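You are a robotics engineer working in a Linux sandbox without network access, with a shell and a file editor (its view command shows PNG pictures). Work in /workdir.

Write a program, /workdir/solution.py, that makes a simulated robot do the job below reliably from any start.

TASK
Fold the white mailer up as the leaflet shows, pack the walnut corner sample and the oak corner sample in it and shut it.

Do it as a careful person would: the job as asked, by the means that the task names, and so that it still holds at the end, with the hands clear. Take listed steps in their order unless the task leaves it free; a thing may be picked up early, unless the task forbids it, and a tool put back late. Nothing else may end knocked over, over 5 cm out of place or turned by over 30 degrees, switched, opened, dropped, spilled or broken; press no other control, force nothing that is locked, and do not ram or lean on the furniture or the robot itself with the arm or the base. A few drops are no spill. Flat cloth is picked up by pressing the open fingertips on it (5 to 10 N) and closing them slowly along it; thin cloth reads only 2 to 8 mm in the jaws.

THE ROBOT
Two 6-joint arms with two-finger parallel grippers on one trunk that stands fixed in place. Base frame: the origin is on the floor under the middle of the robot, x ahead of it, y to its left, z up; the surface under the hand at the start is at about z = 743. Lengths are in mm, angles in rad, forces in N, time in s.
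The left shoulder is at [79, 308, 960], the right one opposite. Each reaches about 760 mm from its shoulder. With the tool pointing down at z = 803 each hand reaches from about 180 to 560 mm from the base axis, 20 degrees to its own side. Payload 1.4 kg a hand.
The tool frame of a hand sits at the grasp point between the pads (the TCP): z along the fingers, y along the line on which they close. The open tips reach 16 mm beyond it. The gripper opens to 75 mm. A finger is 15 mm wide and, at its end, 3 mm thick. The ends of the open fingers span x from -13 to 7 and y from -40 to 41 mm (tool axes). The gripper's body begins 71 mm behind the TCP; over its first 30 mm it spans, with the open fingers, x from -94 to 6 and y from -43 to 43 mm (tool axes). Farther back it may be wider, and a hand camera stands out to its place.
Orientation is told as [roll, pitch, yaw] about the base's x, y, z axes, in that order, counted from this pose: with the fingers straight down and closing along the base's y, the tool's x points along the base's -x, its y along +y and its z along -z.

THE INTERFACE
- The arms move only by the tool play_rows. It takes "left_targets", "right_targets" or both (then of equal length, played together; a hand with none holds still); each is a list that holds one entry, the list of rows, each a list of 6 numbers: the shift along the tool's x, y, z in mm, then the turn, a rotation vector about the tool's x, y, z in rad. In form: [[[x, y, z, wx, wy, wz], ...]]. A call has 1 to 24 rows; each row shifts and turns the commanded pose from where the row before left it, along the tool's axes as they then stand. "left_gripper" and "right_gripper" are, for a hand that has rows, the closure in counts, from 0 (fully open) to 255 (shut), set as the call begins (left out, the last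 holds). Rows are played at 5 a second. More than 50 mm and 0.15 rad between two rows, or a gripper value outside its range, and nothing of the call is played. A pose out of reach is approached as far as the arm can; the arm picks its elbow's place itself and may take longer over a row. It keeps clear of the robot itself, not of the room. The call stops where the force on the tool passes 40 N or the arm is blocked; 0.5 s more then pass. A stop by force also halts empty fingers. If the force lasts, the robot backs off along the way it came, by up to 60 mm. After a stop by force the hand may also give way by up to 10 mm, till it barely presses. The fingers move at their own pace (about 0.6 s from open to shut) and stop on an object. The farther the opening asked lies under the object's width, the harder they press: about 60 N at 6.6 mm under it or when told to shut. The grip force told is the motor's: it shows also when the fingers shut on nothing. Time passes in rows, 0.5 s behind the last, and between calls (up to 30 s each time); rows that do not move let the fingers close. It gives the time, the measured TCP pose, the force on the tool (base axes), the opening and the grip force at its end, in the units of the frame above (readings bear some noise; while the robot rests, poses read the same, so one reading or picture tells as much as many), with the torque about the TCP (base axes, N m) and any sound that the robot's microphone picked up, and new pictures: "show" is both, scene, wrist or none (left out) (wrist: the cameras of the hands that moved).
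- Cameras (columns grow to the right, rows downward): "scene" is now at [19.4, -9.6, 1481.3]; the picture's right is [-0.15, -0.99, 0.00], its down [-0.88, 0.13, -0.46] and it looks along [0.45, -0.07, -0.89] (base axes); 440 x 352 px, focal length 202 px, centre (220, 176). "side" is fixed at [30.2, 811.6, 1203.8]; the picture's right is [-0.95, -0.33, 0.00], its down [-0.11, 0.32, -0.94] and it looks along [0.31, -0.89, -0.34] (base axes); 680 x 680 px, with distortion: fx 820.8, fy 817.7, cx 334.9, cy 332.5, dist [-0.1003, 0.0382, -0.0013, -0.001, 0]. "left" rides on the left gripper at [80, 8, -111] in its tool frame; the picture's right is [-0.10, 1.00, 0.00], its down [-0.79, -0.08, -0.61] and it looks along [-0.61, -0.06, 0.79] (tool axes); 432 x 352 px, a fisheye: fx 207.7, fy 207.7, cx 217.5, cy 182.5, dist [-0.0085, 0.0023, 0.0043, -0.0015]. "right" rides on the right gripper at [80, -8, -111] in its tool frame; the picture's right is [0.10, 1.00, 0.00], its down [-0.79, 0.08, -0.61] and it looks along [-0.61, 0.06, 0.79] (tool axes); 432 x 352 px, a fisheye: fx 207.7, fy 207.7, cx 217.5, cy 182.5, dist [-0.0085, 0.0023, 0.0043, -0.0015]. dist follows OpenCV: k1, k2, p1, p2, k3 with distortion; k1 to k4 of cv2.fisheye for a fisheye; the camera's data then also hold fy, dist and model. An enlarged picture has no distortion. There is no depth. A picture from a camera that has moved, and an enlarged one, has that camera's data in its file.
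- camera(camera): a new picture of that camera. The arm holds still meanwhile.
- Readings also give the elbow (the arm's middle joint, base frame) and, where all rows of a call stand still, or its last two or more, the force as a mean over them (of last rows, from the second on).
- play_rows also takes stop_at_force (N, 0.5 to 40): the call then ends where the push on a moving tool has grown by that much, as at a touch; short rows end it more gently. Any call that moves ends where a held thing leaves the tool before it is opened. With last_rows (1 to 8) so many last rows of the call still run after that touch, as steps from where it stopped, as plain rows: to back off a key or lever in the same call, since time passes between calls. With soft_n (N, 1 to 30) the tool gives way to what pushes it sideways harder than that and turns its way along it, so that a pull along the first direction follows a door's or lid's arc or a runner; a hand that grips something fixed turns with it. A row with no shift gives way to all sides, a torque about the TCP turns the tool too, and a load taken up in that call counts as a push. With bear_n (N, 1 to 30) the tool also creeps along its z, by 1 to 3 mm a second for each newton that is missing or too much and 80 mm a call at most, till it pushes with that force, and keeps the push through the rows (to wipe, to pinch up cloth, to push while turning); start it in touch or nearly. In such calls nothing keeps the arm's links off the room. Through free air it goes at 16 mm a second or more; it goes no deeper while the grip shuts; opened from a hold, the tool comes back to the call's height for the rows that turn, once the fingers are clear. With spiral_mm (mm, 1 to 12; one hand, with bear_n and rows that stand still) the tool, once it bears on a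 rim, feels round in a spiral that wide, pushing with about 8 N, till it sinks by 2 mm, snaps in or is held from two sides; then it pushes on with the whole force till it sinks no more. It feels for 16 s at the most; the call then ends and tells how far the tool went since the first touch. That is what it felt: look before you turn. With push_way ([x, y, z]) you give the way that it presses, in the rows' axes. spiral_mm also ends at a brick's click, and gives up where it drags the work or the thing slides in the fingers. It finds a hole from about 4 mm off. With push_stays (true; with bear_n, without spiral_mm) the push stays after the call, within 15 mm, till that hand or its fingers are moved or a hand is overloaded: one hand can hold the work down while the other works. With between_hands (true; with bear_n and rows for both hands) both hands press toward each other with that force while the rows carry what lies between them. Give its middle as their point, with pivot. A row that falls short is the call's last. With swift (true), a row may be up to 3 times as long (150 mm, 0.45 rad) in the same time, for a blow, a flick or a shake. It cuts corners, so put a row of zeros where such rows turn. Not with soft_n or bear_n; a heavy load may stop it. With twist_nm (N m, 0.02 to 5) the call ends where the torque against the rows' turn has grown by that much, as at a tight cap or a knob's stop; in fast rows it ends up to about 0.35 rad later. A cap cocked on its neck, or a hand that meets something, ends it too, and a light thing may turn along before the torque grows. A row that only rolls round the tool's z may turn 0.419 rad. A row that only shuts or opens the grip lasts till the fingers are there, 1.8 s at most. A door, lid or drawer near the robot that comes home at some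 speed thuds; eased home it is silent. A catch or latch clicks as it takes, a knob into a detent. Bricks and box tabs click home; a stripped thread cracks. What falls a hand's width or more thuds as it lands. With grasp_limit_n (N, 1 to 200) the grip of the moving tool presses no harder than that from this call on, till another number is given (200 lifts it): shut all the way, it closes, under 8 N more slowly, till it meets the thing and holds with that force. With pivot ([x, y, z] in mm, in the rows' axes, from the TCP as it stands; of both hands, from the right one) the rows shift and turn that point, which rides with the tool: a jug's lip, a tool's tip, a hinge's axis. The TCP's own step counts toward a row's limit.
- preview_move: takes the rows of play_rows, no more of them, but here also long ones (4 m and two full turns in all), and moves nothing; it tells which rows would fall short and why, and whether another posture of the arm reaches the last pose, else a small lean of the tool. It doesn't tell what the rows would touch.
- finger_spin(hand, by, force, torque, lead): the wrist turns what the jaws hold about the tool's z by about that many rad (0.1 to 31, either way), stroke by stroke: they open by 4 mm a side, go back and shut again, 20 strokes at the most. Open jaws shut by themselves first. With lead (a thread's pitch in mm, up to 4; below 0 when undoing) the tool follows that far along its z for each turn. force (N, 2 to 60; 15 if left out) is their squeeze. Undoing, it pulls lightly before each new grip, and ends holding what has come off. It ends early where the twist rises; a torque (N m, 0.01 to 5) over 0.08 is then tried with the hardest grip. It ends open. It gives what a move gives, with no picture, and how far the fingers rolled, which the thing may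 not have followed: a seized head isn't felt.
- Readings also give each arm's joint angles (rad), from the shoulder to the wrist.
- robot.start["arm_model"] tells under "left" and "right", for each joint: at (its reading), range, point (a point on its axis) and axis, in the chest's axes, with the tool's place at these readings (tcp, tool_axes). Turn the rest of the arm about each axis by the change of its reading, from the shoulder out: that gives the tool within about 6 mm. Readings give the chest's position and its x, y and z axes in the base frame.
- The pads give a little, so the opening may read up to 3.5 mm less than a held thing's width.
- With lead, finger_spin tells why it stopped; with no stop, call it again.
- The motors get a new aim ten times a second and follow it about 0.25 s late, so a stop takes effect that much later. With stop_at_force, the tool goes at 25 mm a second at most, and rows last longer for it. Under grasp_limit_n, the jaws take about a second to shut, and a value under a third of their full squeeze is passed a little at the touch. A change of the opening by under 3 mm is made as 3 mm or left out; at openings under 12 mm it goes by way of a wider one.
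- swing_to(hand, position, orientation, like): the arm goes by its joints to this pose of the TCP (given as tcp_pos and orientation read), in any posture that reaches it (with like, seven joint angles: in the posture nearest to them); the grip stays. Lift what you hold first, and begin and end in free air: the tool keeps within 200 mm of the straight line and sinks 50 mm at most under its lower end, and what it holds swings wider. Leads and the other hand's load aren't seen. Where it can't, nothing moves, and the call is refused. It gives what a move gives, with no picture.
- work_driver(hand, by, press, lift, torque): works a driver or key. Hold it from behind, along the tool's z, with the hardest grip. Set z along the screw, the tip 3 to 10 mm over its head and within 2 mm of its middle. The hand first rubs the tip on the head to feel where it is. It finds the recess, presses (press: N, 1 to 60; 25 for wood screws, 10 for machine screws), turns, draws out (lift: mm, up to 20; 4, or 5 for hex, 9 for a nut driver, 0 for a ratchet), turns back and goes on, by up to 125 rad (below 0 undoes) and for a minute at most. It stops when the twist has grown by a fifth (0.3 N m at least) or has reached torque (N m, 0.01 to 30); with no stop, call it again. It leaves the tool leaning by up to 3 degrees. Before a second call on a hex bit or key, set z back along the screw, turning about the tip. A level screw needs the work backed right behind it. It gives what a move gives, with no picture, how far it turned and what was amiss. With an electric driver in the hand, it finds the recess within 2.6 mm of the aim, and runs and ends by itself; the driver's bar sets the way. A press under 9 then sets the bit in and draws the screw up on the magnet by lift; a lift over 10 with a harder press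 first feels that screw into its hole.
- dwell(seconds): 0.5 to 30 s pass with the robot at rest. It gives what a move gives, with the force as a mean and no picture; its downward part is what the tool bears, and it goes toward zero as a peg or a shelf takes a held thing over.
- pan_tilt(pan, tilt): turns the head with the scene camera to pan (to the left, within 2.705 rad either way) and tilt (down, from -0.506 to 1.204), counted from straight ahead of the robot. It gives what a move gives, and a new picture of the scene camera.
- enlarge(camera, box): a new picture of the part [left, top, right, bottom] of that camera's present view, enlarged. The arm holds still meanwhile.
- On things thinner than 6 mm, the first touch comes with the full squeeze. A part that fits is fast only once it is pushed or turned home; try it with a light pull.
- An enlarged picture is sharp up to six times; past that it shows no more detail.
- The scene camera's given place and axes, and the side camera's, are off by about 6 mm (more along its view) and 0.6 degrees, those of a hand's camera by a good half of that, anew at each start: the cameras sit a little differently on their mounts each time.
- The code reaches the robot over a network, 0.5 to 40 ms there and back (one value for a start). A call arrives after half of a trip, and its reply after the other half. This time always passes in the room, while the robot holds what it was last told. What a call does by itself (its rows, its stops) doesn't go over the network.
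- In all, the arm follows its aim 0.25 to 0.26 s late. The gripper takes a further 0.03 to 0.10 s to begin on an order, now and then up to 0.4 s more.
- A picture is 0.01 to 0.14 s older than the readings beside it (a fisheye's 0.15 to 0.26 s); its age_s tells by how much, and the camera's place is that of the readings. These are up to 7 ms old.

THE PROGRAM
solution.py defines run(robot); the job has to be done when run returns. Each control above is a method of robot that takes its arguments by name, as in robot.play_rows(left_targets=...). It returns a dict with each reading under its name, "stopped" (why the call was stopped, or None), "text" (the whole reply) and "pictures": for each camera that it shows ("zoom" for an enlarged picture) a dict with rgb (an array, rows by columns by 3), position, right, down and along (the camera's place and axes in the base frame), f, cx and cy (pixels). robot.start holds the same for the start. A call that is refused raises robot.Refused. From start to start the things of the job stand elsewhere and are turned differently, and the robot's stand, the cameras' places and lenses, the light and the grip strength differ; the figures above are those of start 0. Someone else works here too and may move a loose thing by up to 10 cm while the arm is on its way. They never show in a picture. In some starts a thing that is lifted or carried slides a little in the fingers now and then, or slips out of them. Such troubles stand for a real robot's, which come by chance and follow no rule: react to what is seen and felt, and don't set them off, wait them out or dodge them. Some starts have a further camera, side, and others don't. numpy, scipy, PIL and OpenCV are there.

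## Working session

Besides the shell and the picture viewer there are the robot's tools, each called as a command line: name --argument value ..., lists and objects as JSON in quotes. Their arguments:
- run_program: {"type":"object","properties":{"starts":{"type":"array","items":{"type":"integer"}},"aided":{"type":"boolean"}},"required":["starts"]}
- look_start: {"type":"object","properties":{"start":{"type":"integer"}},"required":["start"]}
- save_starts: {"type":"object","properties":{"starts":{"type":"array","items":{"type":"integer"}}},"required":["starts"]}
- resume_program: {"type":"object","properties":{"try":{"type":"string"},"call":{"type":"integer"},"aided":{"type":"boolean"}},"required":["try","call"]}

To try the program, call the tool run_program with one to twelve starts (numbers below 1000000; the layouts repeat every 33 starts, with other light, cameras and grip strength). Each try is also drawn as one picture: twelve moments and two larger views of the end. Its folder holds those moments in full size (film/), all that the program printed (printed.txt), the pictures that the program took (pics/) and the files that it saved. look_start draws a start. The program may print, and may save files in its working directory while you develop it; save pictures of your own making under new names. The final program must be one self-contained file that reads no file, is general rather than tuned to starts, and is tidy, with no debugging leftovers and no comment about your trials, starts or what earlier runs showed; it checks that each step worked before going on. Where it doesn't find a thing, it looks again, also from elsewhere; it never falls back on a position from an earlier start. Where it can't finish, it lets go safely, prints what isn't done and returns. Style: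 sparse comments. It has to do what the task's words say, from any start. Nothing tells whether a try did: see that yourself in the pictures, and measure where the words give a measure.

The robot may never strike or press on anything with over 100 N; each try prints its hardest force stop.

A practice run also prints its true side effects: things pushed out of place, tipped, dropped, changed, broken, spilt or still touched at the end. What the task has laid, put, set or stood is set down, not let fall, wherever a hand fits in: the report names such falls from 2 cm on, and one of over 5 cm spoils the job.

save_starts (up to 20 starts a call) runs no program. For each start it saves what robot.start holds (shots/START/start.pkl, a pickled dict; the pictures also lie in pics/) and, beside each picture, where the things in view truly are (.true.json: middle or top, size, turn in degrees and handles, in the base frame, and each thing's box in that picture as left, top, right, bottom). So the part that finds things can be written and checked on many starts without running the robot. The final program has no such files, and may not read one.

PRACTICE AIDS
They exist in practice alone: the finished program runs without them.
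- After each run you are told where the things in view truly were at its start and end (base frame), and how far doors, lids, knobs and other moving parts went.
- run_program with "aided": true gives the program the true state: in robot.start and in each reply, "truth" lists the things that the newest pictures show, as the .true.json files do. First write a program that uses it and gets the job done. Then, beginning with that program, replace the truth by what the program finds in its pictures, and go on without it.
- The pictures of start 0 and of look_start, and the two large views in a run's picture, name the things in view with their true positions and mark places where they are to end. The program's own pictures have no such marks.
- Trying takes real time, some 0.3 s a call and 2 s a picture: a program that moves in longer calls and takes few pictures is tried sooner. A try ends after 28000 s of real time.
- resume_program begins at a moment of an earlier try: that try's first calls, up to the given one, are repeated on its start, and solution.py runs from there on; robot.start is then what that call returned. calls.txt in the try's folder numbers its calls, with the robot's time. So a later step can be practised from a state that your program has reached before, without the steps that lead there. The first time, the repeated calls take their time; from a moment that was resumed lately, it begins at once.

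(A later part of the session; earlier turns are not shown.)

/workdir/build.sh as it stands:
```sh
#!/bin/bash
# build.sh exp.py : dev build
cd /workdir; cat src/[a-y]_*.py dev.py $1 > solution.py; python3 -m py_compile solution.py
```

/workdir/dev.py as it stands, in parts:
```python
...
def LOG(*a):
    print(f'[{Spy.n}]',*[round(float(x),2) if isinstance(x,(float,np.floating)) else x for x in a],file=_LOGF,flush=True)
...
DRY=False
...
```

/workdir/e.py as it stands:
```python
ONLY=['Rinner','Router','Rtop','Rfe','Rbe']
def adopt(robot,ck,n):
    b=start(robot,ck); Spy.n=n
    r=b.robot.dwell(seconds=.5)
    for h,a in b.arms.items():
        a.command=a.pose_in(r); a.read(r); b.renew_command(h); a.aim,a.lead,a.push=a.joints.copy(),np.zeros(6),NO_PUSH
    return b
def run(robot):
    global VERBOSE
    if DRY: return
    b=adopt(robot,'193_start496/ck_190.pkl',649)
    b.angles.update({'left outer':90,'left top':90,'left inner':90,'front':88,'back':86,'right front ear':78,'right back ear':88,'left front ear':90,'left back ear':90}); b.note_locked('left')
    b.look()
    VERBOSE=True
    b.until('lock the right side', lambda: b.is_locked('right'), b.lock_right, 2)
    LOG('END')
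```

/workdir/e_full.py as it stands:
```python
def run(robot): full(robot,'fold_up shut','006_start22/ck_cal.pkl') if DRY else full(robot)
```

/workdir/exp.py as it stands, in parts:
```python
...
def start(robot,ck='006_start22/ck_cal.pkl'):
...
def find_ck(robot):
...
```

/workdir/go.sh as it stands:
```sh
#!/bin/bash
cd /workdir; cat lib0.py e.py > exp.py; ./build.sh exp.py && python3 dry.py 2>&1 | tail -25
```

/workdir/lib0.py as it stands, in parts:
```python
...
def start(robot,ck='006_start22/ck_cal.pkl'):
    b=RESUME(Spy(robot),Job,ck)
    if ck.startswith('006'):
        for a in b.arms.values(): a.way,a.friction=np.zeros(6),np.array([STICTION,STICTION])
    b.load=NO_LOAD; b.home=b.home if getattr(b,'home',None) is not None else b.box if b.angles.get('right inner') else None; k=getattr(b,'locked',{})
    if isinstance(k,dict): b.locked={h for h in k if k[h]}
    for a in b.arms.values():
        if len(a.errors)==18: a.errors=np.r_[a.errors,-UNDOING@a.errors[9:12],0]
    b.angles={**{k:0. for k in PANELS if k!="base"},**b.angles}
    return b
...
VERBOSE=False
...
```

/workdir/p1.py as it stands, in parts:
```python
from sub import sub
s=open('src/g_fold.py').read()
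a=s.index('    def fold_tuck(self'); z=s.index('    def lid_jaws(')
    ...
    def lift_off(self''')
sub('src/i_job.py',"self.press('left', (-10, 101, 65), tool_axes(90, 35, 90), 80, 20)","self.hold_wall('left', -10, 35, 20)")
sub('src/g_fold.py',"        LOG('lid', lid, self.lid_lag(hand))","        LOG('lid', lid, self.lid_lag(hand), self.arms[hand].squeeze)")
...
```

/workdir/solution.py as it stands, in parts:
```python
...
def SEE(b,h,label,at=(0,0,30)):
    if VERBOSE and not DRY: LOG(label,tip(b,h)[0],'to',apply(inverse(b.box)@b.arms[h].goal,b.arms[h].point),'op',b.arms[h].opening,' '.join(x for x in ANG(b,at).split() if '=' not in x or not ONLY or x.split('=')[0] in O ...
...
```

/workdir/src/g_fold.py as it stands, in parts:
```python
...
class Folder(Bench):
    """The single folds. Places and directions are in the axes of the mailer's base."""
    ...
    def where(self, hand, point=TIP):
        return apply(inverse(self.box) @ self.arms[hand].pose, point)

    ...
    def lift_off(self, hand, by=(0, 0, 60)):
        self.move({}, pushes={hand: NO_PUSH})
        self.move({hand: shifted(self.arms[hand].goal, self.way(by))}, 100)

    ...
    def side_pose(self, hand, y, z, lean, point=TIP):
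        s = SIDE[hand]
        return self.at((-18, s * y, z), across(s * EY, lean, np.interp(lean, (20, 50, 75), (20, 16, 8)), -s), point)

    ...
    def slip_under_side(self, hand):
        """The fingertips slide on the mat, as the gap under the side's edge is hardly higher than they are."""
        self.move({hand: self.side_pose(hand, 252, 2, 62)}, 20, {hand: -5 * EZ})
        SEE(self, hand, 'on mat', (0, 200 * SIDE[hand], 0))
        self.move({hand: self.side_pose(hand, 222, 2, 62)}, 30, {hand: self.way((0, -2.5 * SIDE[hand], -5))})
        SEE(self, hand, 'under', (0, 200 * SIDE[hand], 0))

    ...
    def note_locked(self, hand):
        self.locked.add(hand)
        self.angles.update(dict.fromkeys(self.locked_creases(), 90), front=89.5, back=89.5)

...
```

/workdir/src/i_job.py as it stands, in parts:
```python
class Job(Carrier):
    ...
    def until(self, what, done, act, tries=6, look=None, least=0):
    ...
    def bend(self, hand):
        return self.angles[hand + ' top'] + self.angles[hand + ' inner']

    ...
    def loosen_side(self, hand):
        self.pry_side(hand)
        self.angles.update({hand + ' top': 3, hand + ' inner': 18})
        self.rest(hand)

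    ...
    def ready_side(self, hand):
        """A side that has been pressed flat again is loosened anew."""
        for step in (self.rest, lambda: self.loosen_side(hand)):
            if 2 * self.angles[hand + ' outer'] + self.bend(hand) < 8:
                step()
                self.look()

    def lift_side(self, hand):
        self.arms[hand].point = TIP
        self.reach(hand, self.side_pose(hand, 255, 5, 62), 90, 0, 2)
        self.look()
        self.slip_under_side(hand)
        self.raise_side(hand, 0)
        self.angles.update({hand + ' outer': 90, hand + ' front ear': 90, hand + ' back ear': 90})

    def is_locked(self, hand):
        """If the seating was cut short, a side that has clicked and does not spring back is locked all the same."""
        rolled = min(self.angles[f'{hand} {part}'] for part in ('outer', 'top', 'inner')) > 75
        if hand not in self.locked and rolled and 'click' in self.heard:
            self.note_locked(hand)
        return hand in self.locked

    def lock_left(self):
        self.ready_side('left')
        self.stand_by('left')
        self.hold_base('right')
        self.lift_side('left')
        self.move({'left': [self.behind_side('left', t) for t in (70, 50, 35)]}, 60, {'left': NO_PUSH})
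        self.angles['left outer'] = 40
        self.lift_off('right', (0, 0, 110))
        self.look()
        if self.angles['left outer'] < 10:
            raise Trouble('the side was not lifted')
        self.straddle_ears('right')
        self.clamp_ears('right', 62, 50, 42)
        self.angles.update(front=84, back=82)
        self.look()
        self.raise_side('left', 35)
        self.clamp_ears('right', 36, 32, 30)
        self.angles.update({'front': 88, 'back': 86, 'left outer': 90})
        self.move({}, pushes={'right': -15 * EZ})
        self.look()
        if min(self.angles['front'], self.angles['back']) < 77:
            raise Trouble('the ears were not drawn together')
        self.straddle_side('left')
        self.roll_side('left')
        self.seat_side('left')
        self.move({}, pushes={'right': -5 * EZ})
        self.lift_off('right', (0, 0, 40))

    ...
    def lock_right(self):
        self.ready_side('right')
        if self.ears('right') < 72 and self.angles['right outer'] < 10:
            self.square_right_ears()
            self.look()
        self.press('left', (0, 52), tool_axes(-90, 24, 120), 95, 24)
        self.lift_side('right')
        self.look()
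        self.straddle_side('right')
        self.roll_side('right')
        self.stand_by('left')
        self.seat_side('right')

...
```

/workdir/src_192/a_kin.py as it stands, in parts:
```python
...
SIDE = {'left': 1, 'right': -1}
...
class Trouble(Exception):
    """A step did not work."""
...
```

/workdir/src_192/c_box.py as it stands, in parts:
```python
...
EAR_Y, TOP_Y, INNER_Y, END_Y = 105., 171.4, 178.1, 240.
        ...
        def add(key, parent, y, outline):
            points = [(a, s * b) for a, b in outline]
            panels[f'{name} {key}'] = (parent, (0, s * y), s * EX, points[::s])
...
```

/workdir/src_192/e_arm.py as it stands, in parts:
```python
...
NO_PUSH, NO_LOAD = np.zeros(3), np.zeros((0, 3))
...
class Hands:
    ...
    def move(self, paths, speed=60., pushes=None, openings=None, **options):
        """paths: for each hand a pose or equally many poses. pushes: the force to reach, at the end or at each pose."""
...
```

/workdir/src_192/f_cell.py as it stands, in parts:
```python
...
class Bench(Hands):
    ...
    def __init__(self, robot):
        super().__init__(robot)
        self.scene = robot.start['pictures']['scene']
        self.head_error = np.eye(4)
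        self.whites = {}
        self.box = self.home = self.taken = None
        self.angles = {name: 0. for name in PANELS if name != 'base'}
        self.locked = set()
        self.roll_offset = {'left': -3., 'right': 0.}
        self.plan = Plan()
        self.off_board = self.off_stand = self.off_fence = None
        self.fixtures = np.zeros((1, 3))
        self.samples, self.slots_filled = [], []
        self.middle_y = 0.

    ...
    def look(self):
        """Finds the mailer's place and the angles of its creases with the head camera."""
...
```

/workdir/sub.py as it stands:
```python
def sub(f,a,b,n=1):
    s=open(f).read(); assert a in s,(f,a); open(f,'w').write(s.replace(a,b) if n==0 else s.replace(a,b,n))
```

resume_program --try "192_start496" --call 649 --aided true

```text
start 496: the program ran to its end; ended at 1201 s after 97 calls; force stops 1, the hardest at 40 N; side effects: none; picture: runs/195_start496/film.png
truly, at the start (base frame, mm): white mailer middle [389.0, 83.0, 745.0], turned -73.0 degrees; walnut corner sample middle [482.0, 456.0, 753.0], turned 146.0 degrees; white mailer inside top [393.0, 84.0, 746.0], turned -73.0 degrees; oak corner sample middle [506.0, -196.0, 753.0], turned 76.0 degrees; white mailer left wall top middle [339.0, 250.0, 745.0], turned to -0.0 degrees (shut 90.0, open 0.0); white mailer left outer wall middle [349.0, 217.0, 745.0], turned to 0.0 degrees (shut 90.0, open 0.0); white mailer left inner wall middle [329.0, 283.0, 745.0], turned to -0.0 degrees (shut 90.0, open 0.0); white mailer left back ear middle [443.0, 239.0, 745.0], turned to 0.0 degrees (shut 90.0, open 0.0); white mailer left front ear middle [258.0, 184.0, 745.0], turned to -0.0 degrees (shut 90.0, open 0.0); white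 mailer back wall middle [483.0, 111.0, 745.0], turned to 0.0 degrees (shut 90.0, open 0.0); white mailer front wall middle [295.0, 55.0, 745.0], turned to 0.0 degrees (shut 90.0, open 0.0); white mailer left lid wing middle [542.0, 254.0, 745.0], turned to 0.0 degrees (shut 90.0, open 0.0); white mailer lid middle [575.0, 138.0, 745.0], turned to -0.0 degrees (shut 90.0, open 0.0); packing work board middle [528.0, 20.0, 739.0], turned -73.0 degrees; white mailer right outer wall middle [429.0, -52.0, 745.0], turned to 0.0 degrees (shut 90.0, open 0.0); white mailer right back ear middle [520.0, -19.0, 745.0], turned to 0.0 degrees (shut 90.0, open 0.0)
truly, at the end (base frame, mm): white mailer middle [388.0, 87.0, 745.0], turned -76.0 degrees; walnut corner sample middle [483.0, 456.0, 753.0], turned 146.0 degrees; white mailer inside top [392.0, 88.0, 746.0], turned -76.0 degrees; oak corner sample middle [543.0, -318.0, 753.0], turned 61.0 degrees; white mailer right wall top middle [413.0, -15.0, 808.0], turned to 92.3 degrees (shut 90.0, open 0.0); white mailer right front ear middle [377.0, -24.0, 776.0], turned to 89.6 degrees (shut 90.0, open 0.0); white mailer right outer wall middle [414.0, -18.0, 777.0], turned to 89.6 degrees (shut 90.0, open 0.0); white mailer right inner wall middle [412.0, -11.0, 777.0], turned to 87.1 degrees (shut 90.0, open 0.0); white mailer right back ear middle [449.0, -6.0, 775.0], turned to 89.6 degrees (shut 90.0, open 0.0); white mailer right lid wing middle [482.0, -14.0, 874.0], turned to -0.0 degrees (shut 90.0, open 0.0); white mailer front wall middle [323.0, 71.0, 776.0], turned to 89.0 degrees (shut 90.0, open 0.0); white mailer lid middle [454.0, 103.0, 873.0], turned to -0.2 degrees (shut 90.0, open 0.0); white mailer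 left lid wing middle [426.0, 220.0, 874.0], turned to -1.5 degrees (shut 90.0, open 0.0); white mailer left wall top middle [363.0, 189.0, 808.0], turned to 92.3 degrees (shut 90.0, open 0.0); white mailer back wall middle [453.0, 103.0, 777.0], turned to 89.5 degrees (shut 90.0, open 0.0); white mailer left outer wall middle [363.0, 193.0, 777.0], turned to 89.6 degrees (shut 90.0, open 0.0)
truly, parts that move: white mailer left wall top turns from 90 (shut) to 0 (open) degrees: -0 at the start, -0 to 92.9 on the way, 92.3 at the end; white mailer left outer wall turns from 90 (shut) to 0 (open) degrees: 0 at the start, 0 to 90.4 on the way, 89.6 at the end; white mailer left inner wall turns from 90 (shut) to 0 (open) degrees: -0 at the start, -0 to 86.9 on the way, 86.9 at the end; white mailer left back ear turns from 90 (shut) to 0 (open) degrees: 0 at the start, 0 to 0 on the way, 0 at the end; white mailer left front ear turns from 90 (shut) to 0 (open) degrees: -0 at the start, -0 to -0 on the way, -0 at the end; white mailer back wall turns from 90 (shut) to 0 (open) degrees: 0 at the start, 0 to 89.5 on the way, 89.5 at the end; white mailer front wall turns from 90 (shut) to 0 (open) degrees: 0 at the start, 0 to 91.2 on the way, 89 at the end; white mailer left lid wing turns from 90 (shut) to 0 (open) degrees: 0 at the start, -1.6 to 0 on the way, -1.5 at the end
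```

```bash
cd /workdir && cut -c1-200 runs/195_start496/log.txt
```

```text
[653] look (-15,-17,5) q91 Rfe=67 Rinner=7
[653] STAGE lock the right side
[666] 85 [ -1.8 -75.8  41.2] to [  1. -85.  35.] op 36.0 (375,74,12) t0 Rbe=130 Rfe=124 Rinner=8
[668] 70 [  2.8 -60.2  42.2] to [  1. -70.  35.] op 54.9 (375,74,12) t0 Rbe=151 Rfe=140
[670] 52 [  4.  -43.6  42.7] to [  1. -52.  35.] op 74.8 (375,74,12) t0 Rbe=165 Rfe=154
[672] 70 [  4.2 -64.2  38.1] to [  1. -70.  35.] op 74.8 (375,74,12) t0 Rbe=161 Rfe=152
[674] 85 [  2.  -81.   33.4] to [  1. -85.  35.] op 54.6 (375,74,12) t0 Rbe=136 Rfe=126 Rinner=8
[676] 130 [  -0.7 -127.9   31.6] to [   1. -130.   35.] op 40.0 (375,74,12) t0 Rbe=95 Rfe=88 Rinner=8
[681] look (0,-0,-0) q91 Rbe=94
[694] look (0,-0,0) q93
[696] on mat [ -17.2 -255.4   -2.9] to [ -18. -252.    2.] op 0.0 (375,74,12) t0 Rbe=95 Rfe=88 Rinner=8
[698] under [ -20.1 -225.8   -4. ] to [ -18. -222.    2.] op 0.0 (375,74,12) t0 Rbe=95 Rfe=88 Rinner=12 Router=2 Rtop=1
[700] raised [ -22.3 -111.2   44.2] to [ -18.  -111.2   54. ] op 0.0 (375,74,12) t0 Rbe=95 Rfe=90 Rinner=12 Router=90 Rtop=1
[701] look (-0,0,-0) q91 Rbe=94 Rinner=11
[705] [3, 18] [ -19.5 -108.9   56. ] to [ -18.  -107.1   59.3] op 47.2 (375,74,12) t0 Rbe=95 Rfe=90 Rinner=14 Router=90 Rtop=4
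[707] [20, 25] [ -19.6 -105.3   53.7] to [ -18.  -104.1   56. ] op 47.2 (375,74,12) t0 Rbe=95 Rfe=92 Rinner=22 Router=90 Rtop=11
[709] [45, 28] [ -19.4 -102.8   50.9] to [ -18.  -101.5   50.8] op 48.1 (375,74,12) t0 Rbe=95 Rfe=94 Rinner=30 Router=90 Rtop=26
[711] [75, 28] [ -19.2 -102.3   32.6] to [ -18.  -100.7   44.6] op 43.8 (375,74,12) t0 Rbe=95 Rfe=92 Rinner=18 Router=90 Rtop=99
[713] [100, 28] [ -18.7 -103.2   33.2] to [ -18.  -101.3   40. ] op 40.6 (375,74,12) t0 Rbe=91 Rfe=90 Rinner=19 Router=90 Rtop=99
[714] STOPPED stopped in row 6 (right hand): the held thing left the tool; the comma [-1.6, -0.8, 5.7] [0.2, 0.5, 1.1]
[716] [100, 36] [ -21.5 -100.5   35.9] to [-18.  -98.2  36.8] op 31.5 (375,74,12) t0 Rbe=90 Rfe=90 Rinner=33 Router=90 Rtop=100
[717] STOPPED stopped in row 4 (right hand): the held thing left the tool; the comma [-0.9, 0.4, 6.2] [1.4, 2.0, -1.3]
[719] [100, 42] [-22.8 -95.2  30.1] to [-18.  -95.2  31.9] op 30.9 (375,74,12) t0 Rbe=90 Rfe=90 Rinner=43 Router=90 Rtop=100
[721] [100, 48] [-21.5 -93.4  23. ] to [-18.  -94.4  25.5] op 30.9 (375,74,12) t0 Rbe=90 Rfe=90 Rinner=50 Router=90 Rtop=100
[723] [92, 58] [-20.9 -91.8  17.5] to [-18.  -92.5  17.2] op 35.1 (375,74,12) t0 Rbe=90 Rfe=90 Rinner=49 Router=90 Rtop=100
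[729] squeezed [3. 5. 0.] [ -15.9 -106.6   15.6] lean -3 8.7 90.4 73.7 106.5 (379,73,13) t0
[732] tilted [ -4. -12.  13.] [ -6.8 -87.8  15.7] lean -5 9.6 90.4 76.9 103.4 (384,95,12) t0
[734] TEXT heard: click, click
[735] open [ 5.  6. -2.] [ -19.7 -105.4   17.7] lean -0 44.5 89.6 80.7 98.6 (384,86,13) t0
[737] squeezed [-6. -6.  4.] [ -14.4 -105.3   21.1] lean -2 8.7 90.4 83.1 97.3 (389,77,14) t0
[740] tilted [ -7. -18.  22.] [ -8.1 -90.5  18.6] lean -10 13.5 90.5 94.1 86.4 (395,96,12) t0
[743] open [ 6.  6. -2.] [ -19.9 -104.9   16.3] lean -0 44.5 89.6 92.3 87.1 (388,87,14) t0
[746] look (15,11,1) q90
[746] END
```

```bash
cd /workdir && python3 - <<'EOF'
from sub import sub
sub('src/i_job.py','''        """A side that has been pressed flat again is loosened anew."""
        for step in (self.rest, lambda: self.loosen_side(hand)):
            if 2 * self.angles[hand + ' outer'] + self.bend(hand) < 8:
                step()
                self.look()
''','''        if hand in self.too_flat:
            self.too_flat.remove(hand)
            self.loosen_side(hand)
            self.look()

    def check_lift(self, hand, worked):
        if not worked:
            self.too_flat.add(hand)
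            self.lift_off(hand, (0, 25 * SIDE[hand], 40))
            raise Trouble('the fingers did not get under the side')
''')
sub('src/i_job.py','''        self.slip_under_side(hand)
''','''        self.slip_under_side(hand)
        self.check_lift(hand, abs(self.where(hand)[1]) < END_Y - 7)
''')
sub('src/i_job.py','''        if self.angles['left outer'] < 10:
            raise Trouble('the side was not lifted')
''','''        self.check_lift('left', self.angles['left outer'] > 10)
''')
sub('src/i_job.py','''        self.lift_side('right')
        self.look()
''','''        self.lift_side('right')
        self.look()
        self.check_lift('right', self.angles['right outer'] > 10)
''')
sub('src/g_fold.py',"self.side_pose(hand, 222, 2, 62)","self.side_pose(hand, 214, 2, 62)")
sub('src/f_cell.py',"        self.locked = set()\n","        self.locked, self.too_flat = set(), set()\n")
sub('lib0.py',"    b.load=NO_LOAD; b.home=","    b.too_flat=getattr(b,'too_flat',set()); b.load=NO_LOAD; b.home=")
EOF
grep -n "END_Y" src/c_box.py | head -2
cp e_496.py e.py; cat >> e.py <<'EOF'
def run(robot):
    global VERBOSE
    if DRY: return
    b=adopt(robot,'193_start496/ck_190.pkl',649)
    b.angles.update({'left outer':90,'left top':90,'left inner':90,'front':88,'back':86,'right front ear':78,'right back ear':88,'left front ear':90,'left back ear':90}); b.note_locked('left')
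    b.look(); b.too_flat.add('right')
    b.until('lock the right side', lambda: b.is_locked('right'), b.lock_right, 2)
    LOG('END')
EOF
./go.sh | tail -1
```

```text
4:EAR_Y, TOP_Y, INNER_Y, END_Y = 105., 171.4, 178.1, 240.
32:            [(-63.5, INNER_Y), (-61, END_Y), (-48, END_Y), (-46, 242.7), (-24, 242.7), (-22, END_Y),
dry ok
```

resume_program --try "192_start496" --call 649 --aided true

```text
start 496: the program ran to its end; ended at 1197 s after 68 calls; force stops 0; side effects: none; picture: runs/196_start496/film.png
truly, at the start (base frame, mm): white mailer middle [389.0, 83.0, 745.0], turned -73.0 degrees; walnut corner sample middle [482.0, 456.0, 753.0], turned 146.0 degrees; white mailer inside top [393.0, 84.0, 746.0], turned -73.0 degrees; oak corner sample middle [506.0, -196.0, 753.0], turned 76.0 degrees; white mailer left wall top middle [339.0, 250.0, 745.0], turned to -0.0 degrees (shut 90.0, open 0.0); white mailer left outer wall middle [349.0, 217.0, 745.0], turned to 0.0 degrees (shut 90.0, open 0.0); white mailer left inner wall middle [329.0, 283.0, 745.0], turned to -0.0 degrees (shut 90.0, open 0.0); white mailer left back ear middle [443.0, 239.0, 745.0], turned to 0.0 degrees (shut 90.0, open 0.0); white mailer left front ear middle [258.0, 184.0, 745.0], turned to -0.0 degrees (shut 90.0, open 0.0); white mailer back wall middle [483.0, 111.0, 745.0], turned to 0.0 degrees (shut 90.0, open 0.0); white mailer front wall middle [295.0, 55.0, 745.0], turned to 0.0 degrees (shut 90.0, open 0.0); white mailer left lid wing middle [542.0, 254.0, 745.0], turned to 0.0 degrees (shut 90.0, open 0.0); white mailer lid middle [575.0, 138.0, 745.0], turned to -0.0 degrees (shut 90.0, open 0.0); packing work board middle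 [528.0, 20.0, 739.0], turned -73.0 degrees; white mailer right outer wall middle [429.0, -52.0, 745.0], turned to 0.0 degrees (shut 90.0, open 0.0); white mailer right back ear middle [520.0, -19.0, 745.0], turned to 0.0 degrees (shut 90.0, open 0.0)
truly, at the end (base frame, mm): white mailer middle [388.0, 87.0, 745.0], turned -77.0 degrees; walnut corner sample middle [483.0, 456.0, 753.0], turned 146.0 degrees; white mailer inside top [392.0, 88.0, 746.0], turned -77.0 degrees; oak corner sample middle [543.0, -318.0, 753.0], turned 61.0 degrees; white mailer right wall top middle [413.0, -15.0, 808.0], turned to 91.5 degrees (shut 90.0, open 0.0); white mailer right front ear middle [377.0, -24.0, 776.0], turned to 89.6 degrees (shut 90.0, open 0.0); white mailer right outer wall middle [414.0, -19.0, 777.0], turned to 89.6 degrees (shut 90.0, open 0.0); white mailer right inner wall middle [412.0, -12.0, 777.0], turned to 87.8 degrees (shut 90.0, open 0.0); white mailer right back ear middle [448.0, -7.0, 775.0], turned to 89.6 degrees (shut 90.0, open 0.0); white mailer right lid wing middle [482.0, -15.0, 874.0], turned to -0.0 degrees (shut 90.0, open 0.0); white mailer front wall middle [323.0, 71.0, 776.0], turned to 89.1 degrees (shut 90.0, open 0.0); white mailer lid middle [454.0, 103.0, 873.0], turned to -0.3 degrees (shut 90.0, open 0.0); white mailer left lid wing middle [426.0, 220.0, 874.0], turned to -1.5 degrees (shut 90.0, open 0.0); white mailer left wall top middle [364.0, 189.0, 808.0], turned to 92.3 degrees (shut 90.0, open 0.0); white mailer back wall middle [453.0, 102.0, 777.0], turned to 89.8 degrees (shut 90.0, open 0.0); white mailer left outer wall middle [363.0, 192.0, 777.0], turned to 89.6 degrees (shut 90.0, open 0.0)
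truly, parts that move: white mailer left wall top turns from 90 (shut) to 0 (open) degrees: -0 at the start, -0 to 92.4 on the way, 92.3 at the end; white mailer left outer wall turns from 90 (shut) to 0 (open) degrees: 0 at the start, 0 to 89.6 on the way, 89.6 at the end; white mailer left inner wall turns from 90 (shut) to 0 (open) degrees: -0 at the start, -0 to 87 on the way, 87 at the end; white mailer left back ear turns from 90 (shut) to 0 (open) degrees: 0 at the start, 0 to 0 on the way, 0 at the end; white mailer left front ear turns from 90 (shut) to 0 (open) degrees: -0 at the start, -0 to -0 on the way, -0 at the end; white mailer back wall turns from 90 (shut) to 0 (open) degrees: 0 at the start, 0 to 89.8 on the way, 89.8 at the end; white mailer front wall turns from 90 (shut) to 0 (open) degrees: 0 at the start, 0 to 89.3 on the way, 89.1 at the end; white mailer left lid wing turns from 90 (shut) to 0 (open) degrees: 0 at the start, -1.5 to 0 on the way, -1.5 at the end
```

```bash
cd /workdir && cut -c1-200 runs/196_start496/log.txt; cat > e.py <<'EOF'
ONLY=['back','front','Lbe','Lfe','Linner','Louter','Ltop']
def run(robot):
    global VERBOSE
    if DRY: return
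    b=start(robot,find_ck(robot))
    real=b.slip_under_side
    def high(hand):
        b.slip_under_side=real
        b.move({hand:[b.side_pose(hand,252,22,62),b.side_pose(hand,214,20,62)]},30)
    b.slip_under_side=high
    b.until('lock the left side', lambda: b.is_locked('left'), b.lock_left, 3)
    LOG('END')
EOF
./go.sh | tail -1
```

```text
[653] look (-15,-17,5) q91 Rfe=67 Rinner=7
[653] STAGE lock the right side
[664] toe -0.14
[664] toe -0.14
[666] pry [-0.8 -1.  -0.8] 65.0 11.4
[667] tilted 56.5
[671] look (0,3,0) q91 Rfe=84 Rinner=13
[684] look (0,-0,0) q92
[688] look (-0,0,-0) q91 Rfe=83 Rbe=94 Rinner=18 !Rfe=90
[697] STOPPED stopped in row 4 (right hand): the held thing left the tool; the comma [-2.4, 0.8, 5.5] [-0.1, -0.4, -0.2]
[707] TEXT heard: click, click
[717] look (15,7,1) q89
[717] END
dry ok
```

resume_program --try "160_start358" --call 421 --aided true

```text
start 358: the program crashed; ended at 726 s after 0 calls; force stops 0; side effects: sample mailer is still touched; picture: runs/197_start358/film.png
truly, at the start (base frame, mm): white mailer middle [327.0, -42.0, 743.0], turned -83.0 degrees; walnut corner sample middle [525.0, 245.0, 751.0], turned -42.0 degrees; white mailer inside top [331.0, -42.0, 744.0], turned -83.0 degrees; oak corner sample middle [388.0, -351.0, 751.0], turned -149.0 degrees; white mailer right wall top middle [349.0, -216.0, 743.0], turned to -0.0 degrees (shut 90.0, open 0.0); white mailer right outer wall middle [345.0, -181.0, 743.0], turned to 0.0 degrees (shut 90.0, open 0.0); white mailer right inner wall middle [354.0, -250.0, 743.0], turned to -0.0 degrees (shut 90.0, open 0.0); white mailer right front ear middle [248.0, -188.0, 743.0], turned to -0.0 degrees (shut 90.0, open 0.0);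 white mailer right back ear middle [440.0, -164.0, 743.0], turned to 0.0 degrees (shut 90.0, open 0.0); packing work board middle [454.0, -127.0, 737.0], turned -83.0 degrees; white mailer front wall middle [230.0, -55.0, 743.0], turned to 0.0 degrees (shut 90.0, open 0.0); white mailer back wall middle [425.0, -30.0, 743.0], turned to 0.0 degrees (shut 90.0, open 0.0); shirt mount middle [255.0, 669.0, 740.0], turned -84.0 degrees; white mailer right lid wing middle [537.0, -137.0, 743.0], turned to 0.0 degrees (shut 90.0, open 0.0); white mailer left inner wall middle [301.0, 165.0, 743.0], turned to -0.0 degrees (shut 90.0, open 0.0); white mailer lid middle [520.0, -18.0, 743.0], turned to -0.0 degrees (shut 90.0, open 0.0)
truly, at the end (base frame, mm): white mailer middle [385.0, -4.0, 743.0], turned -88.0 degrees; walnut corner sample middle [576.0, 368.0, 751.0], turned 1.0 degrees; white mailer inside top [389.0, -4.0, 744.0], turned -88.0 degrees; oak corner sample middle [399.0, -456.0, 751.0], turned 179.0 degrees; white mailer left front ear middle [334.0, 108.0, 780.0], turned to 72.9 degrees (shut 90.0, open 0.0); white mailer left back ear middle [434.0, 111.0, 782.0], turned to 73.9 degrees (shut 90.0, open 0.0); white mailer left outer wall middle [381.0, 136.0, 743.0], turned to 0.0 degrees (shut 90.0, open 0.0); white mailer front wall middle [310.0, -6.0, 773.0], turned to 74.1 degrees (shut 90.0, open 0.0); white mailer right front ear middle [342.0, -119.0, 780.0], turned to 72.7 degrees (shut 90.0, open 0.0); white mailer back wall middle [465.0, -1.0, 772.0], turned to 66.1 degrees (shut 90.0, open 0.0); white mailer left wall top middle [380.0, 171.0, 743.0], turned to 0.6 degrees (shut 90.0, open 0.0); white mailer right back ear middle [441.0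, -115.0, 782.0], turned to 74.9 degrees (shut 90.0, open 0.0); white mailer right outer wall middle [390.0, -144.0, 743.0], turned to 0.0 degrees (shut 90.0, open 0.0); white mailer right wall top middle [391.0, -178.0, 743.0], turned to 1.0 degrees (shut 90.0, open 0.0); white mailer right inner wall middle [392.0, -212.0, 750.0], turned to 12.1 degrees (shut 90.0, open 0.0); white mailer right lid wing middle [508.0, -120.0, 861.0], turned to 0.0 degrees (shut 90.0, open 0.0)
truly, parts that move: white mailer right wall top turns from 90 (shut) to 0 (open) degrees: -0 at the start, -0 to 10.6 on the way, 1 at the end; white mailer right outer wall turns from 90 (shut) to 0 (open) degrees: 0 at the start, -0.1 to 0.4 on the way, 0 at the end; white mailer right inner wall turns from 90 (shut) to 0 (open) degrees: -0 at the start, -0 to 36 on the way, 12.1 at the end; white mailer right front ear turns from 90 (shut) to 0 (open) degrees: -0 at the start, -5.6 to 113.5 on the way, 72.7 at the end; white mailer right back ear turns from 90 (shut) to 0 (open) degrees: 0 at the start, -7.9 to 139.9 on the way, 74.9 at the end; white mailer front wall turns from 90 (shut) to 0 (open) degrees: 0 at the start, 0 to 137.5 on the way, 74.1 at the end; white mailer back wall turns from 90 (shut) to 0 (open) degrees: 0 at the start, 0 to 86.7 on the way, 66.1 at the end; white mailer right lid wing turns from 90 (shut) to 0 (open) degrees: 0 at the start, 0 to 0 on the way, 0 at the end
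Traceback (most recent call last):
  File "solution.py", line 2713, in run
    b.until('lock the left side', lambda: b.is_locked('left'), b.lock_left, 3)
    ~~~~~~~^^^^^^^^^^^^^^^^^^^^^^^^^^^^^^^^^^^^^^^^^^^^^^^^^^^^^^^^^^^^^^^^^^^
  File "solution.py", line 2164, in until
    STAGE(self, what)
    ~~~~~^^^^^^^^^^^^
  File "solution.py", line 2676, in STAGE
    def STAGE(b,what): b.stage=what; LOG('STAGE',what); DRY or CHECK(b,Spy.n)
                                                               ~~~~~^^^^^^^^^
  File "solution.py", line 2508, in CHECK
    pickle.dump((Spy.n,d),open(f'ck_{name}.pkl','wb'))
    ~~~~~~~~~~~^^^^^^^^^^^^^^^^^^^^^^^^^^^^^^^^^^^^^^^
AttributeError: Can't get local object 'run.<locals>.high'
```

```bash
cd /workdir && cut -c1-200 runs/197_start358/log.txt
```

```text
[0] FROM /workdir/runs/160_start358 421
[421] STAGE lock the left side
```

```bash
cd /workdir && cat > e.py <<'EOF'
ONLY=['back','front','Lbe','Lfe','Linner','Louter','Ltop']
def run(robot):
    global VERBOSE
    if DRY: return
    b=start(robot,find_ck(robot))
    real=Folder.slip_under_side
    def high(b,hand):
        Folder.slip_under_side=real
        b.move({hand:[b.side_pose(hand,252,22,62),b.side_pose(hand,214,20,62)]},30)
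    Folder.slip_under_side=high
    b.until('lock the left side', lambda: b.is_locked('left'), b.lock_left, 3)
    LOG('END')
EOF
./go.sh | tail -1
```

```text
dry ok
```

resume_program --try "160_start358" --call 421 --aided true

```text
start 358: the program crashed; ended at 726 s after 0 calls; force stops 0; side effects: sample mailer is still touched; picture: runs/198_start358/film.png
truly, at the start (base frame, mm): white mailer middle [327.0, -42.0, 743.0], turned -83.0 degrees; walnut corner sample middle [525.0, 245.0, 751.0], turned -42.0 degrees; white mailer inside top [331.0, -42.0, 744.0], turned -83.0 degrees; oak corner sample middle [388.0, -351.0, 751.0], turned -149.0 degrees; white mailer right wall top middle [349.0, -216.0, 743.0], turned to -0.0 degrees (shut 90.0, open 0.0); white mailer right outer wall middle [345.0, -181.0, 743.0], turned to 0.0 degrees (shut 90.0, open 0.0); white mailer right inner wall middle [354.0, -250.0, 743.0], turned to -0.0 degrees (shut 90.0, open 0.0); white mailer right front ear middle [248.0, -188.0, 743.0], turned to -0.0 degrees (shut 90.0, open 0.0); white mailer right back ear middle [440.0, -164.0, 743.0], turned to 0.0 degrees (shut 90.0, open 0.0); packing work board middle [454.0, -127.0, 737.0], turned -83.0 degrees; white mailer front wall middle [230.0, -55.0, 743.0], turned to 0.0 degrees (shut 90.0, open 0.0); white mailer back wall middle [425.0, -30.0, 743.0], turned to 0.0 degrees (shut 90.0, open 0.0); shirt mount middle [255.0, 669.0, 740.0], turned -84.0 degrees; white mailer right lid wing middle [537.0, -137.0, 743.0], turned to 0.0 degrees (shut 90.0, open 0.0); white mailer left inner wall middle [301.0, 165.0, 743.0], turned to -0.0 degrees (shut 90.0, open 0.0); white mailer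 lid middle [520.0, -18.0, 743.0], turned to -0.0 degrees (shut 90.0, open 0.0)
truly, at the end (base frame, mm): white mailer middle [385.0, -4.0, 743.0], turned -88.0 degrees; walnut corner sample middle [576.0, 368.0, 751.0], turned 1.0 degrees; white mailer inside top [389.0, -4.0, 744.0], turned -88.0 degrees; oak corner sample middle [399.0, -456.0, 751.0], turned 179.0 degrees; white mailer left front ear middle [334.0, 108.0, 780.0], turned to 72.9 degrees (shut 90.0, open 0.0); white mailer left back ear middle [434.0, 111.0, 782.0], turned to 73.9 degrees (shut 90.0, open 0.0); white mailer left outer wall middle [381.0, 136.0, 743.0], turned to 0.0 degrees (shut 90.0, open 0.0); white mailer front wall middle [310.0, -6.0, 773.0], turned to 74.1 degrees (shut 90.0, open 0.0); white mailer right front ear middle [342.0, -119.0, 780.0], turned to 72.7 degrees (shut 90.0, open 0.0); white mailer back wall middle [465.0, -1.0, 772.0], turned to 66.1 degrees (shut 90.0, open 0.0); white mailer left wall top middle [380.0, 171.0, 743.0], turned to 0.6 degrees (shut 90.0, open 0.0); white mailer right back ear middle [441.0, -115.0, 782.0], turned to 74.9 degrees (shut 90.0, open 0.0); white mailer right outer wall middle [390.0, -144.0, 743.0], turned to 0.0 degrees (shut 90.0, open 0.0); white mailer right wall top middle [391.0, -178.0, 743.0], turned to 1.0 degrees (shut 90.0, open 0.0); white mailer right inner wall middle [392.0, -212.0, 750.0], turned to 12.1 degrees (shut 90.0, open 0.0); white mailer right lid wing middle [508.0, -120.0, 861.0], turned to 0.0 degrees (shut 90.0, open 0.0)
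truly, parts that move: white mailer right wall top turns from 90 (shut) to 0 (open) degrees: -0 at the start, -0 to 1 on the way, 1 at the end; white mailer right outer wall turns from 90 (shut) to 0 (open) degrees: 0 at the start, 0 to 0 on the way, 0 at the end; white mailer right inner wall turns from 90 (shut) to 0 (open) degrees: -0 at the start, -0 to 12.1 on the way, 12.1 at the end; white mailer right front ear turns from 90 (shut) to 0 (open) degrees: -0 at the start, -0 to 72.7 on the way, 72.7 at the end; white mailer right back ear turns from 90 (shut) to 0 (open) degrees: 0 at the start, 0 to 74.9 on the way, 74.9 at the end; white mailer front wall turns from 90 (shut) to 0 (open) degrees: 0 at the start, 0 to 74.1 on the way, 74.1 at the end; white mailer back wall turns from 90 (shut) to 0 (open) degrees: 0 at the start, 0 to 66.1 on the way, 66.1 at the end; white mailer right lid wing turns from 90 (shut) to 0 (open) degrees: 0 at the start, 0 to 0 on the way, 0 at the end
Traceback (most recent call last):
  File "solution.py", line 2707, in run
    b=start(robot,find_ck(robot))
                  ~~~~~~~^^^^^^^
  File "solution.py", line 2701, in find_ck
    A=pickle.load(open(f'{d}/ck_{c[0]}.pkl','rb'))[1]['arms']
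      ~~~~~~~~~~~^^^^^^^^^^^^^^^^^^^^^^^^^^^^^^^^^
EOFError: Ran out of input
```

```bash
cd /workdir && cut -c1-200 $(ls -d runs/*_start358 | tail -1)/log.txt
```

```text
(no output)
```

```bash
cd /workdir && sed -i "s|find_ck(robot)|'160_start358/ck_421.pkl'|" e.py && ./go.sh | tail -1
```

```text
dry ok
```

resume_program --try "160_start358" --call 421 --aided true

```text
start 358: the program ran to its end; ended at 917 s after 113 calls; force stops 0; side effects: none; picture: runs/199_start358/film.png
truly, at the start (base frame, mm): white mailer middle [327.0, -42.0, 743.0], turned -83.0 degrees; walnut corner sample middle [525.0, 245.0, 751.0], turned -42.0 degrees; white mailer inside top [331.0, -42.0, 744.0], turned -83.0 degrees; oak corner sample middle [388.0, -351.0, 751.0], turned -149.0 degrees; white mailer right wall top middle [349.0, -216.0, 743.0], turned to -0.0 degrees (shut 90.0, open 0.0); white mailer right outer wall middle [345.0, -181.0, 743.0], turned to 0.0 degrees (shut 90.0, open 0.0); white mailer right inner wall middle [354.0, -250.0, 743.0], turned to -0.0 degrees (shut 90.0, open 0.0); white mailer right front ear middle [248.0, -188.0, 743.0], turned to -0.0 degrees (shut 90.0, open 0.0); white mailer right back ear middle [440.0, -164.0, 743.0], turned to 0.0 degrees (shut 90.0, open 0.0); packing work board middle [454.0, -127.0, 737.0], turned -83.0 degrees; white mailer front wall middle [230.0, -55.0, 743.0], turned to 0.0 degrees (shut 90.0, open 0.0); white mailer back wall middle [425.0, -30.0, 743.0], turned to 0.0 degrees (shut 90.0, open 0.0); shirt mount middle [255.0, 669.0, 740.0], turned -84.0 degrees; white mailer right lid wing middle [537.0, -137.0, 743.0], turned to 0.0 degrees (shut 90.0, open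 0.0); white mailer left inner wall middle [301.0, 165.0, 743.0], turned to -0.0 degrees (shut 90.0, open 0.0); white mailer lid middle [520.0, -18.0, 743.0], turned to -0.0 degrees (shut 90.0, open 0.0)
truly, at the end (base frame, mm): white mailer middle [394.0, -15.0, 743.0], turned -85.0 degrees; walnut corner sample middle [576.0, 368.0, 751.0], turned 1.0 degrees; white mailer inside top [398.0, -15.0, 744.0], turned -85.0 degrees; oak corner sample middle [399.0, -456.0, 751.0], turned 179.0 degrees; white mailer left wall top middle [385.0, 90.0, 806.0], turned to 92.5 degrees (shut 90.0, open 0.0); white mailer left front ear middle [348.0, 86.0, 773.0], turned to 89.6 degrees (shut 90.0, open 0.0); white mailer left outer wall middle [384.0, 93.0, 774.0], turned to 89.6 degrees (shut 90.0, open 0.0); white mailer left inner wall middle [385.0, 86.0, 774.0], turned to 86.8 degrees (shut 90.0, open 0.0); white mailer lid middle [458.0, -9.0, 871.0], turned to -0.4 degrees (shut 90.0, open 0.0); white mailer right lid wing middle [469.0, -129.0, 872.0], turned to 0.0 degrees (shut 90.0, open 0.0); white mailer left back ear middle [420.0, 93.0, 772.0], turned to 89.6 degrees (shut 90.0, open 0.0); white mailer left lid wing middle [448.0, 111.0, 872.0], turned to -2.3 degrees (shut 90.0, open 0.0); white mailer right back ear middle [441.0, -124.0, 772.0], turned to 75.2 degrees (shut 90.0, open 0.0); white mailer right front ear middle [367.0, -132.0, 773.0], turned to 72.9 degrees (shut 90.0, open 0.0); white mailer back wall middle [460.0, -9.0, 774.0], turned to 91.2 degrees (shut 90.0, open 0.0); white mailer front wall middle [328.0, -21.0, 774.0], turned to 89.4 degrees (shut 90.0, open 0.0)
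truly, parts that move: white mailer right wall top turns from 90 (shut) to 0 (open) degrees: -0 at the start, -0 to 1 on the way, 0.9 at the end; white mailer right outer wall turns from 90 (shut) to 0 (open) degrees: 0 at the start, 0 to 1.2 on the way, 0.6 at the end; white mailer right inner wall turns from 90 (shut) to 0 (open) degrees: -0 at the start, -0 to 12.1 on the way, 12.1 at the end; white mailer right front ear turns from 90 (shut) to 0 (open) degrees: -0 at the start, -0 to 120.1 on the way, 72.9 at the end; white mailer right back ear turns from 90 (shut) to 0 (open) degrees: 0 at the start, 0 to 133.1 on the way, 75.2 at the end; white mailer front wall turns from 90 (shut) to 0 (open) degrees: 0 at the start, 0 to 89.4 on the way, 89.4 at the end; white mailer back wall turns from 90 (shut) to 0 (open) degrees: 0 at the start, 0 to 91.4 on the way, 91.2 at the end; white mailer right lid wing turns from 90 (shut) to 0 (open) degrees: 0 at the start, 0 to 0 on the way, 0 at the end
```

```bash
cd /workdir && cut -c1-200 $(ls -d runs/*_start358 | tail -1)/log.txt
```

```text
[421] STAGE lock the left side
[436] look (-3,-0,0) q89 back=68 !Linner=12
[442] look (-1,-0,-0) q89 Lfe=73 Lbe=74 Louter=-2 !Linner=9
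[444] TROUBLE the fingers did not get under the side ['lock_left:2349', 'check_lift:2322']
[455] look (1,0,0) q86 Rinner=4 !Rinner=12 !Linner=9
[455] STAGE lock the left side
[462] toe 1.29
[462] toe 1.29
[464] pry [-1.9 -0.5 -1.7] 60.2 7.3
[465] tilted 51.4
[469] look (7,-6,3) q89 back=73 Linner=12 !Rinner=12 !Linner=21
[480] look (-0,-0,0) q91 !Linner=21
[487] look (-0,0,-0) q91 Lfe=72 Lbe=74 Louter=37 Linner=25
[499] look (6,0,-0) q83 front=73 Louter=25 Linner=38 Rfe=85 Rbe=89 !Louter=38 !Rfe=91 !Rbe=97 !Linner=21
[505] look (-6,-1,0) q89 back=90 Lfe=80 Lbe=81 Louter=87 Linner=19 Rfe=104 !Lfe=89 !Lbe=90 !Rfe=114 !Rbe=124
[514] STOPPED stopped in row 4 (left hand): the held thing left the tool; the comman [0.9, -0.5, 0.7] [-1.1, 1.5, 1.0]
[521] TEXT heard: click, click
[534] look (-0,-5,0) q76 Rfe=73 !Rbe=75
[534] END
```

```bash
cd /workdir && python3 - <<'EOF'
from sub import sub
sub('src/i_job.py','''        if hand in self.too_flat:
            self.too_flat.remove(hand)
            self.loosen_side(hand)
            self.look()
''','''        if hand in self.too_flat and self.angles[hand + ' outer'] < 10:
            self.loosen_side(hand)
            self.look()
        self.too_flat.discard(hand)
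''')
EOF
cp e_full.py e.py && ./go.sh | tail -3 && python3 final.py && cp solution.py final_200.py && diff final_192.py solution.py; grep -c "LOG\|DRY\|SEE(" solution.py
```

```text
CMD slab 21 left ['run:2703', 'full:2683', 'fold_up:2411', 'until:2169', 'attempt:2154', 'lock_left:2362', 'roll_side:1590']
TIGHT ['close_lid:2448', 'pinch_tuck:1701', 'pinch:1492'] left relax [-2. -4.  1.] gap 266 [ 85.  73. 222.]
dry ok
unused attrs set()
undefined set()
2426 lines; 0 long
992c992
<         self.locked = set()
---
>         self.locked, self.too_flat = set(), set()
1387,1388c1387,1388
<         s = SIDE[hand]
<         self.pry(hand, hand + ' inner', (-10, END_Y * s), -s, 0, 42)
---
>         s, clear_of_lid = SIDE[hand], (22, 38) if self.angles['back'] > 45 else (0, 42)
>         self.pry(hand, hand + ' inner', (-10, END_Y * s), -s, *clear_of_lid)
1536a1537,1541
>     def slip_under_side(self, hand):
>         """The fingertips slide on the mat, as the gap under the side's edge is hardly higher than they are."""
>         self.move({hand: self.side_pose(hand, 252, 2, 62)}, 20, {hand: -5 * EZ})
>         self.move({hand: self.side_pose(hand, 214, 2, 62)}, 30, {hand: self.way((0, -2.5 * SIDE[hand], -5))})
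> 
2258a2264,2275
>     def ready_side(self, hand):
>         if hand in self.too_flat and self.angles[hand + ' outer'] < 10:
>             self.loosen_side(hand)
>             self.look()
>         self.too_flat.discard(hand)
> 
>     def check_lift(self, hand, worked):
>         if not worked:
>             self.too_flat.add(hand)
>             self.lift_off(hand, (0, 25 * SIDE[hand], 40))
>             raise Trouble('the fingers did not get under the side')
> 
2262a2280,2281
>         self.slip_under_side(hand)
>         self.check_lift(hand, abs(self.where(hand)[1]) < END_Y - 7)
2273a2293
>         self.ready_side('left')
2280a2301
>         self.check_lift('left', self.angles['left outer'] > 10)
2305a2327,2330
>         self.ready_side('right')
>         if self.ears('right') < 72 and self.angles['right outer'] < 10:
>             self.square_right_ears()
>             self.look()
2308a2334
>         self.check_lift('right', self.angles['right outer'] > 10)
0
```

```bash
cd /workdir && cmp solution.py final_200.py && echo same && ls -d runs/* | tail -2
```

```text
same
runs/198_start358
runs/199_start358
```

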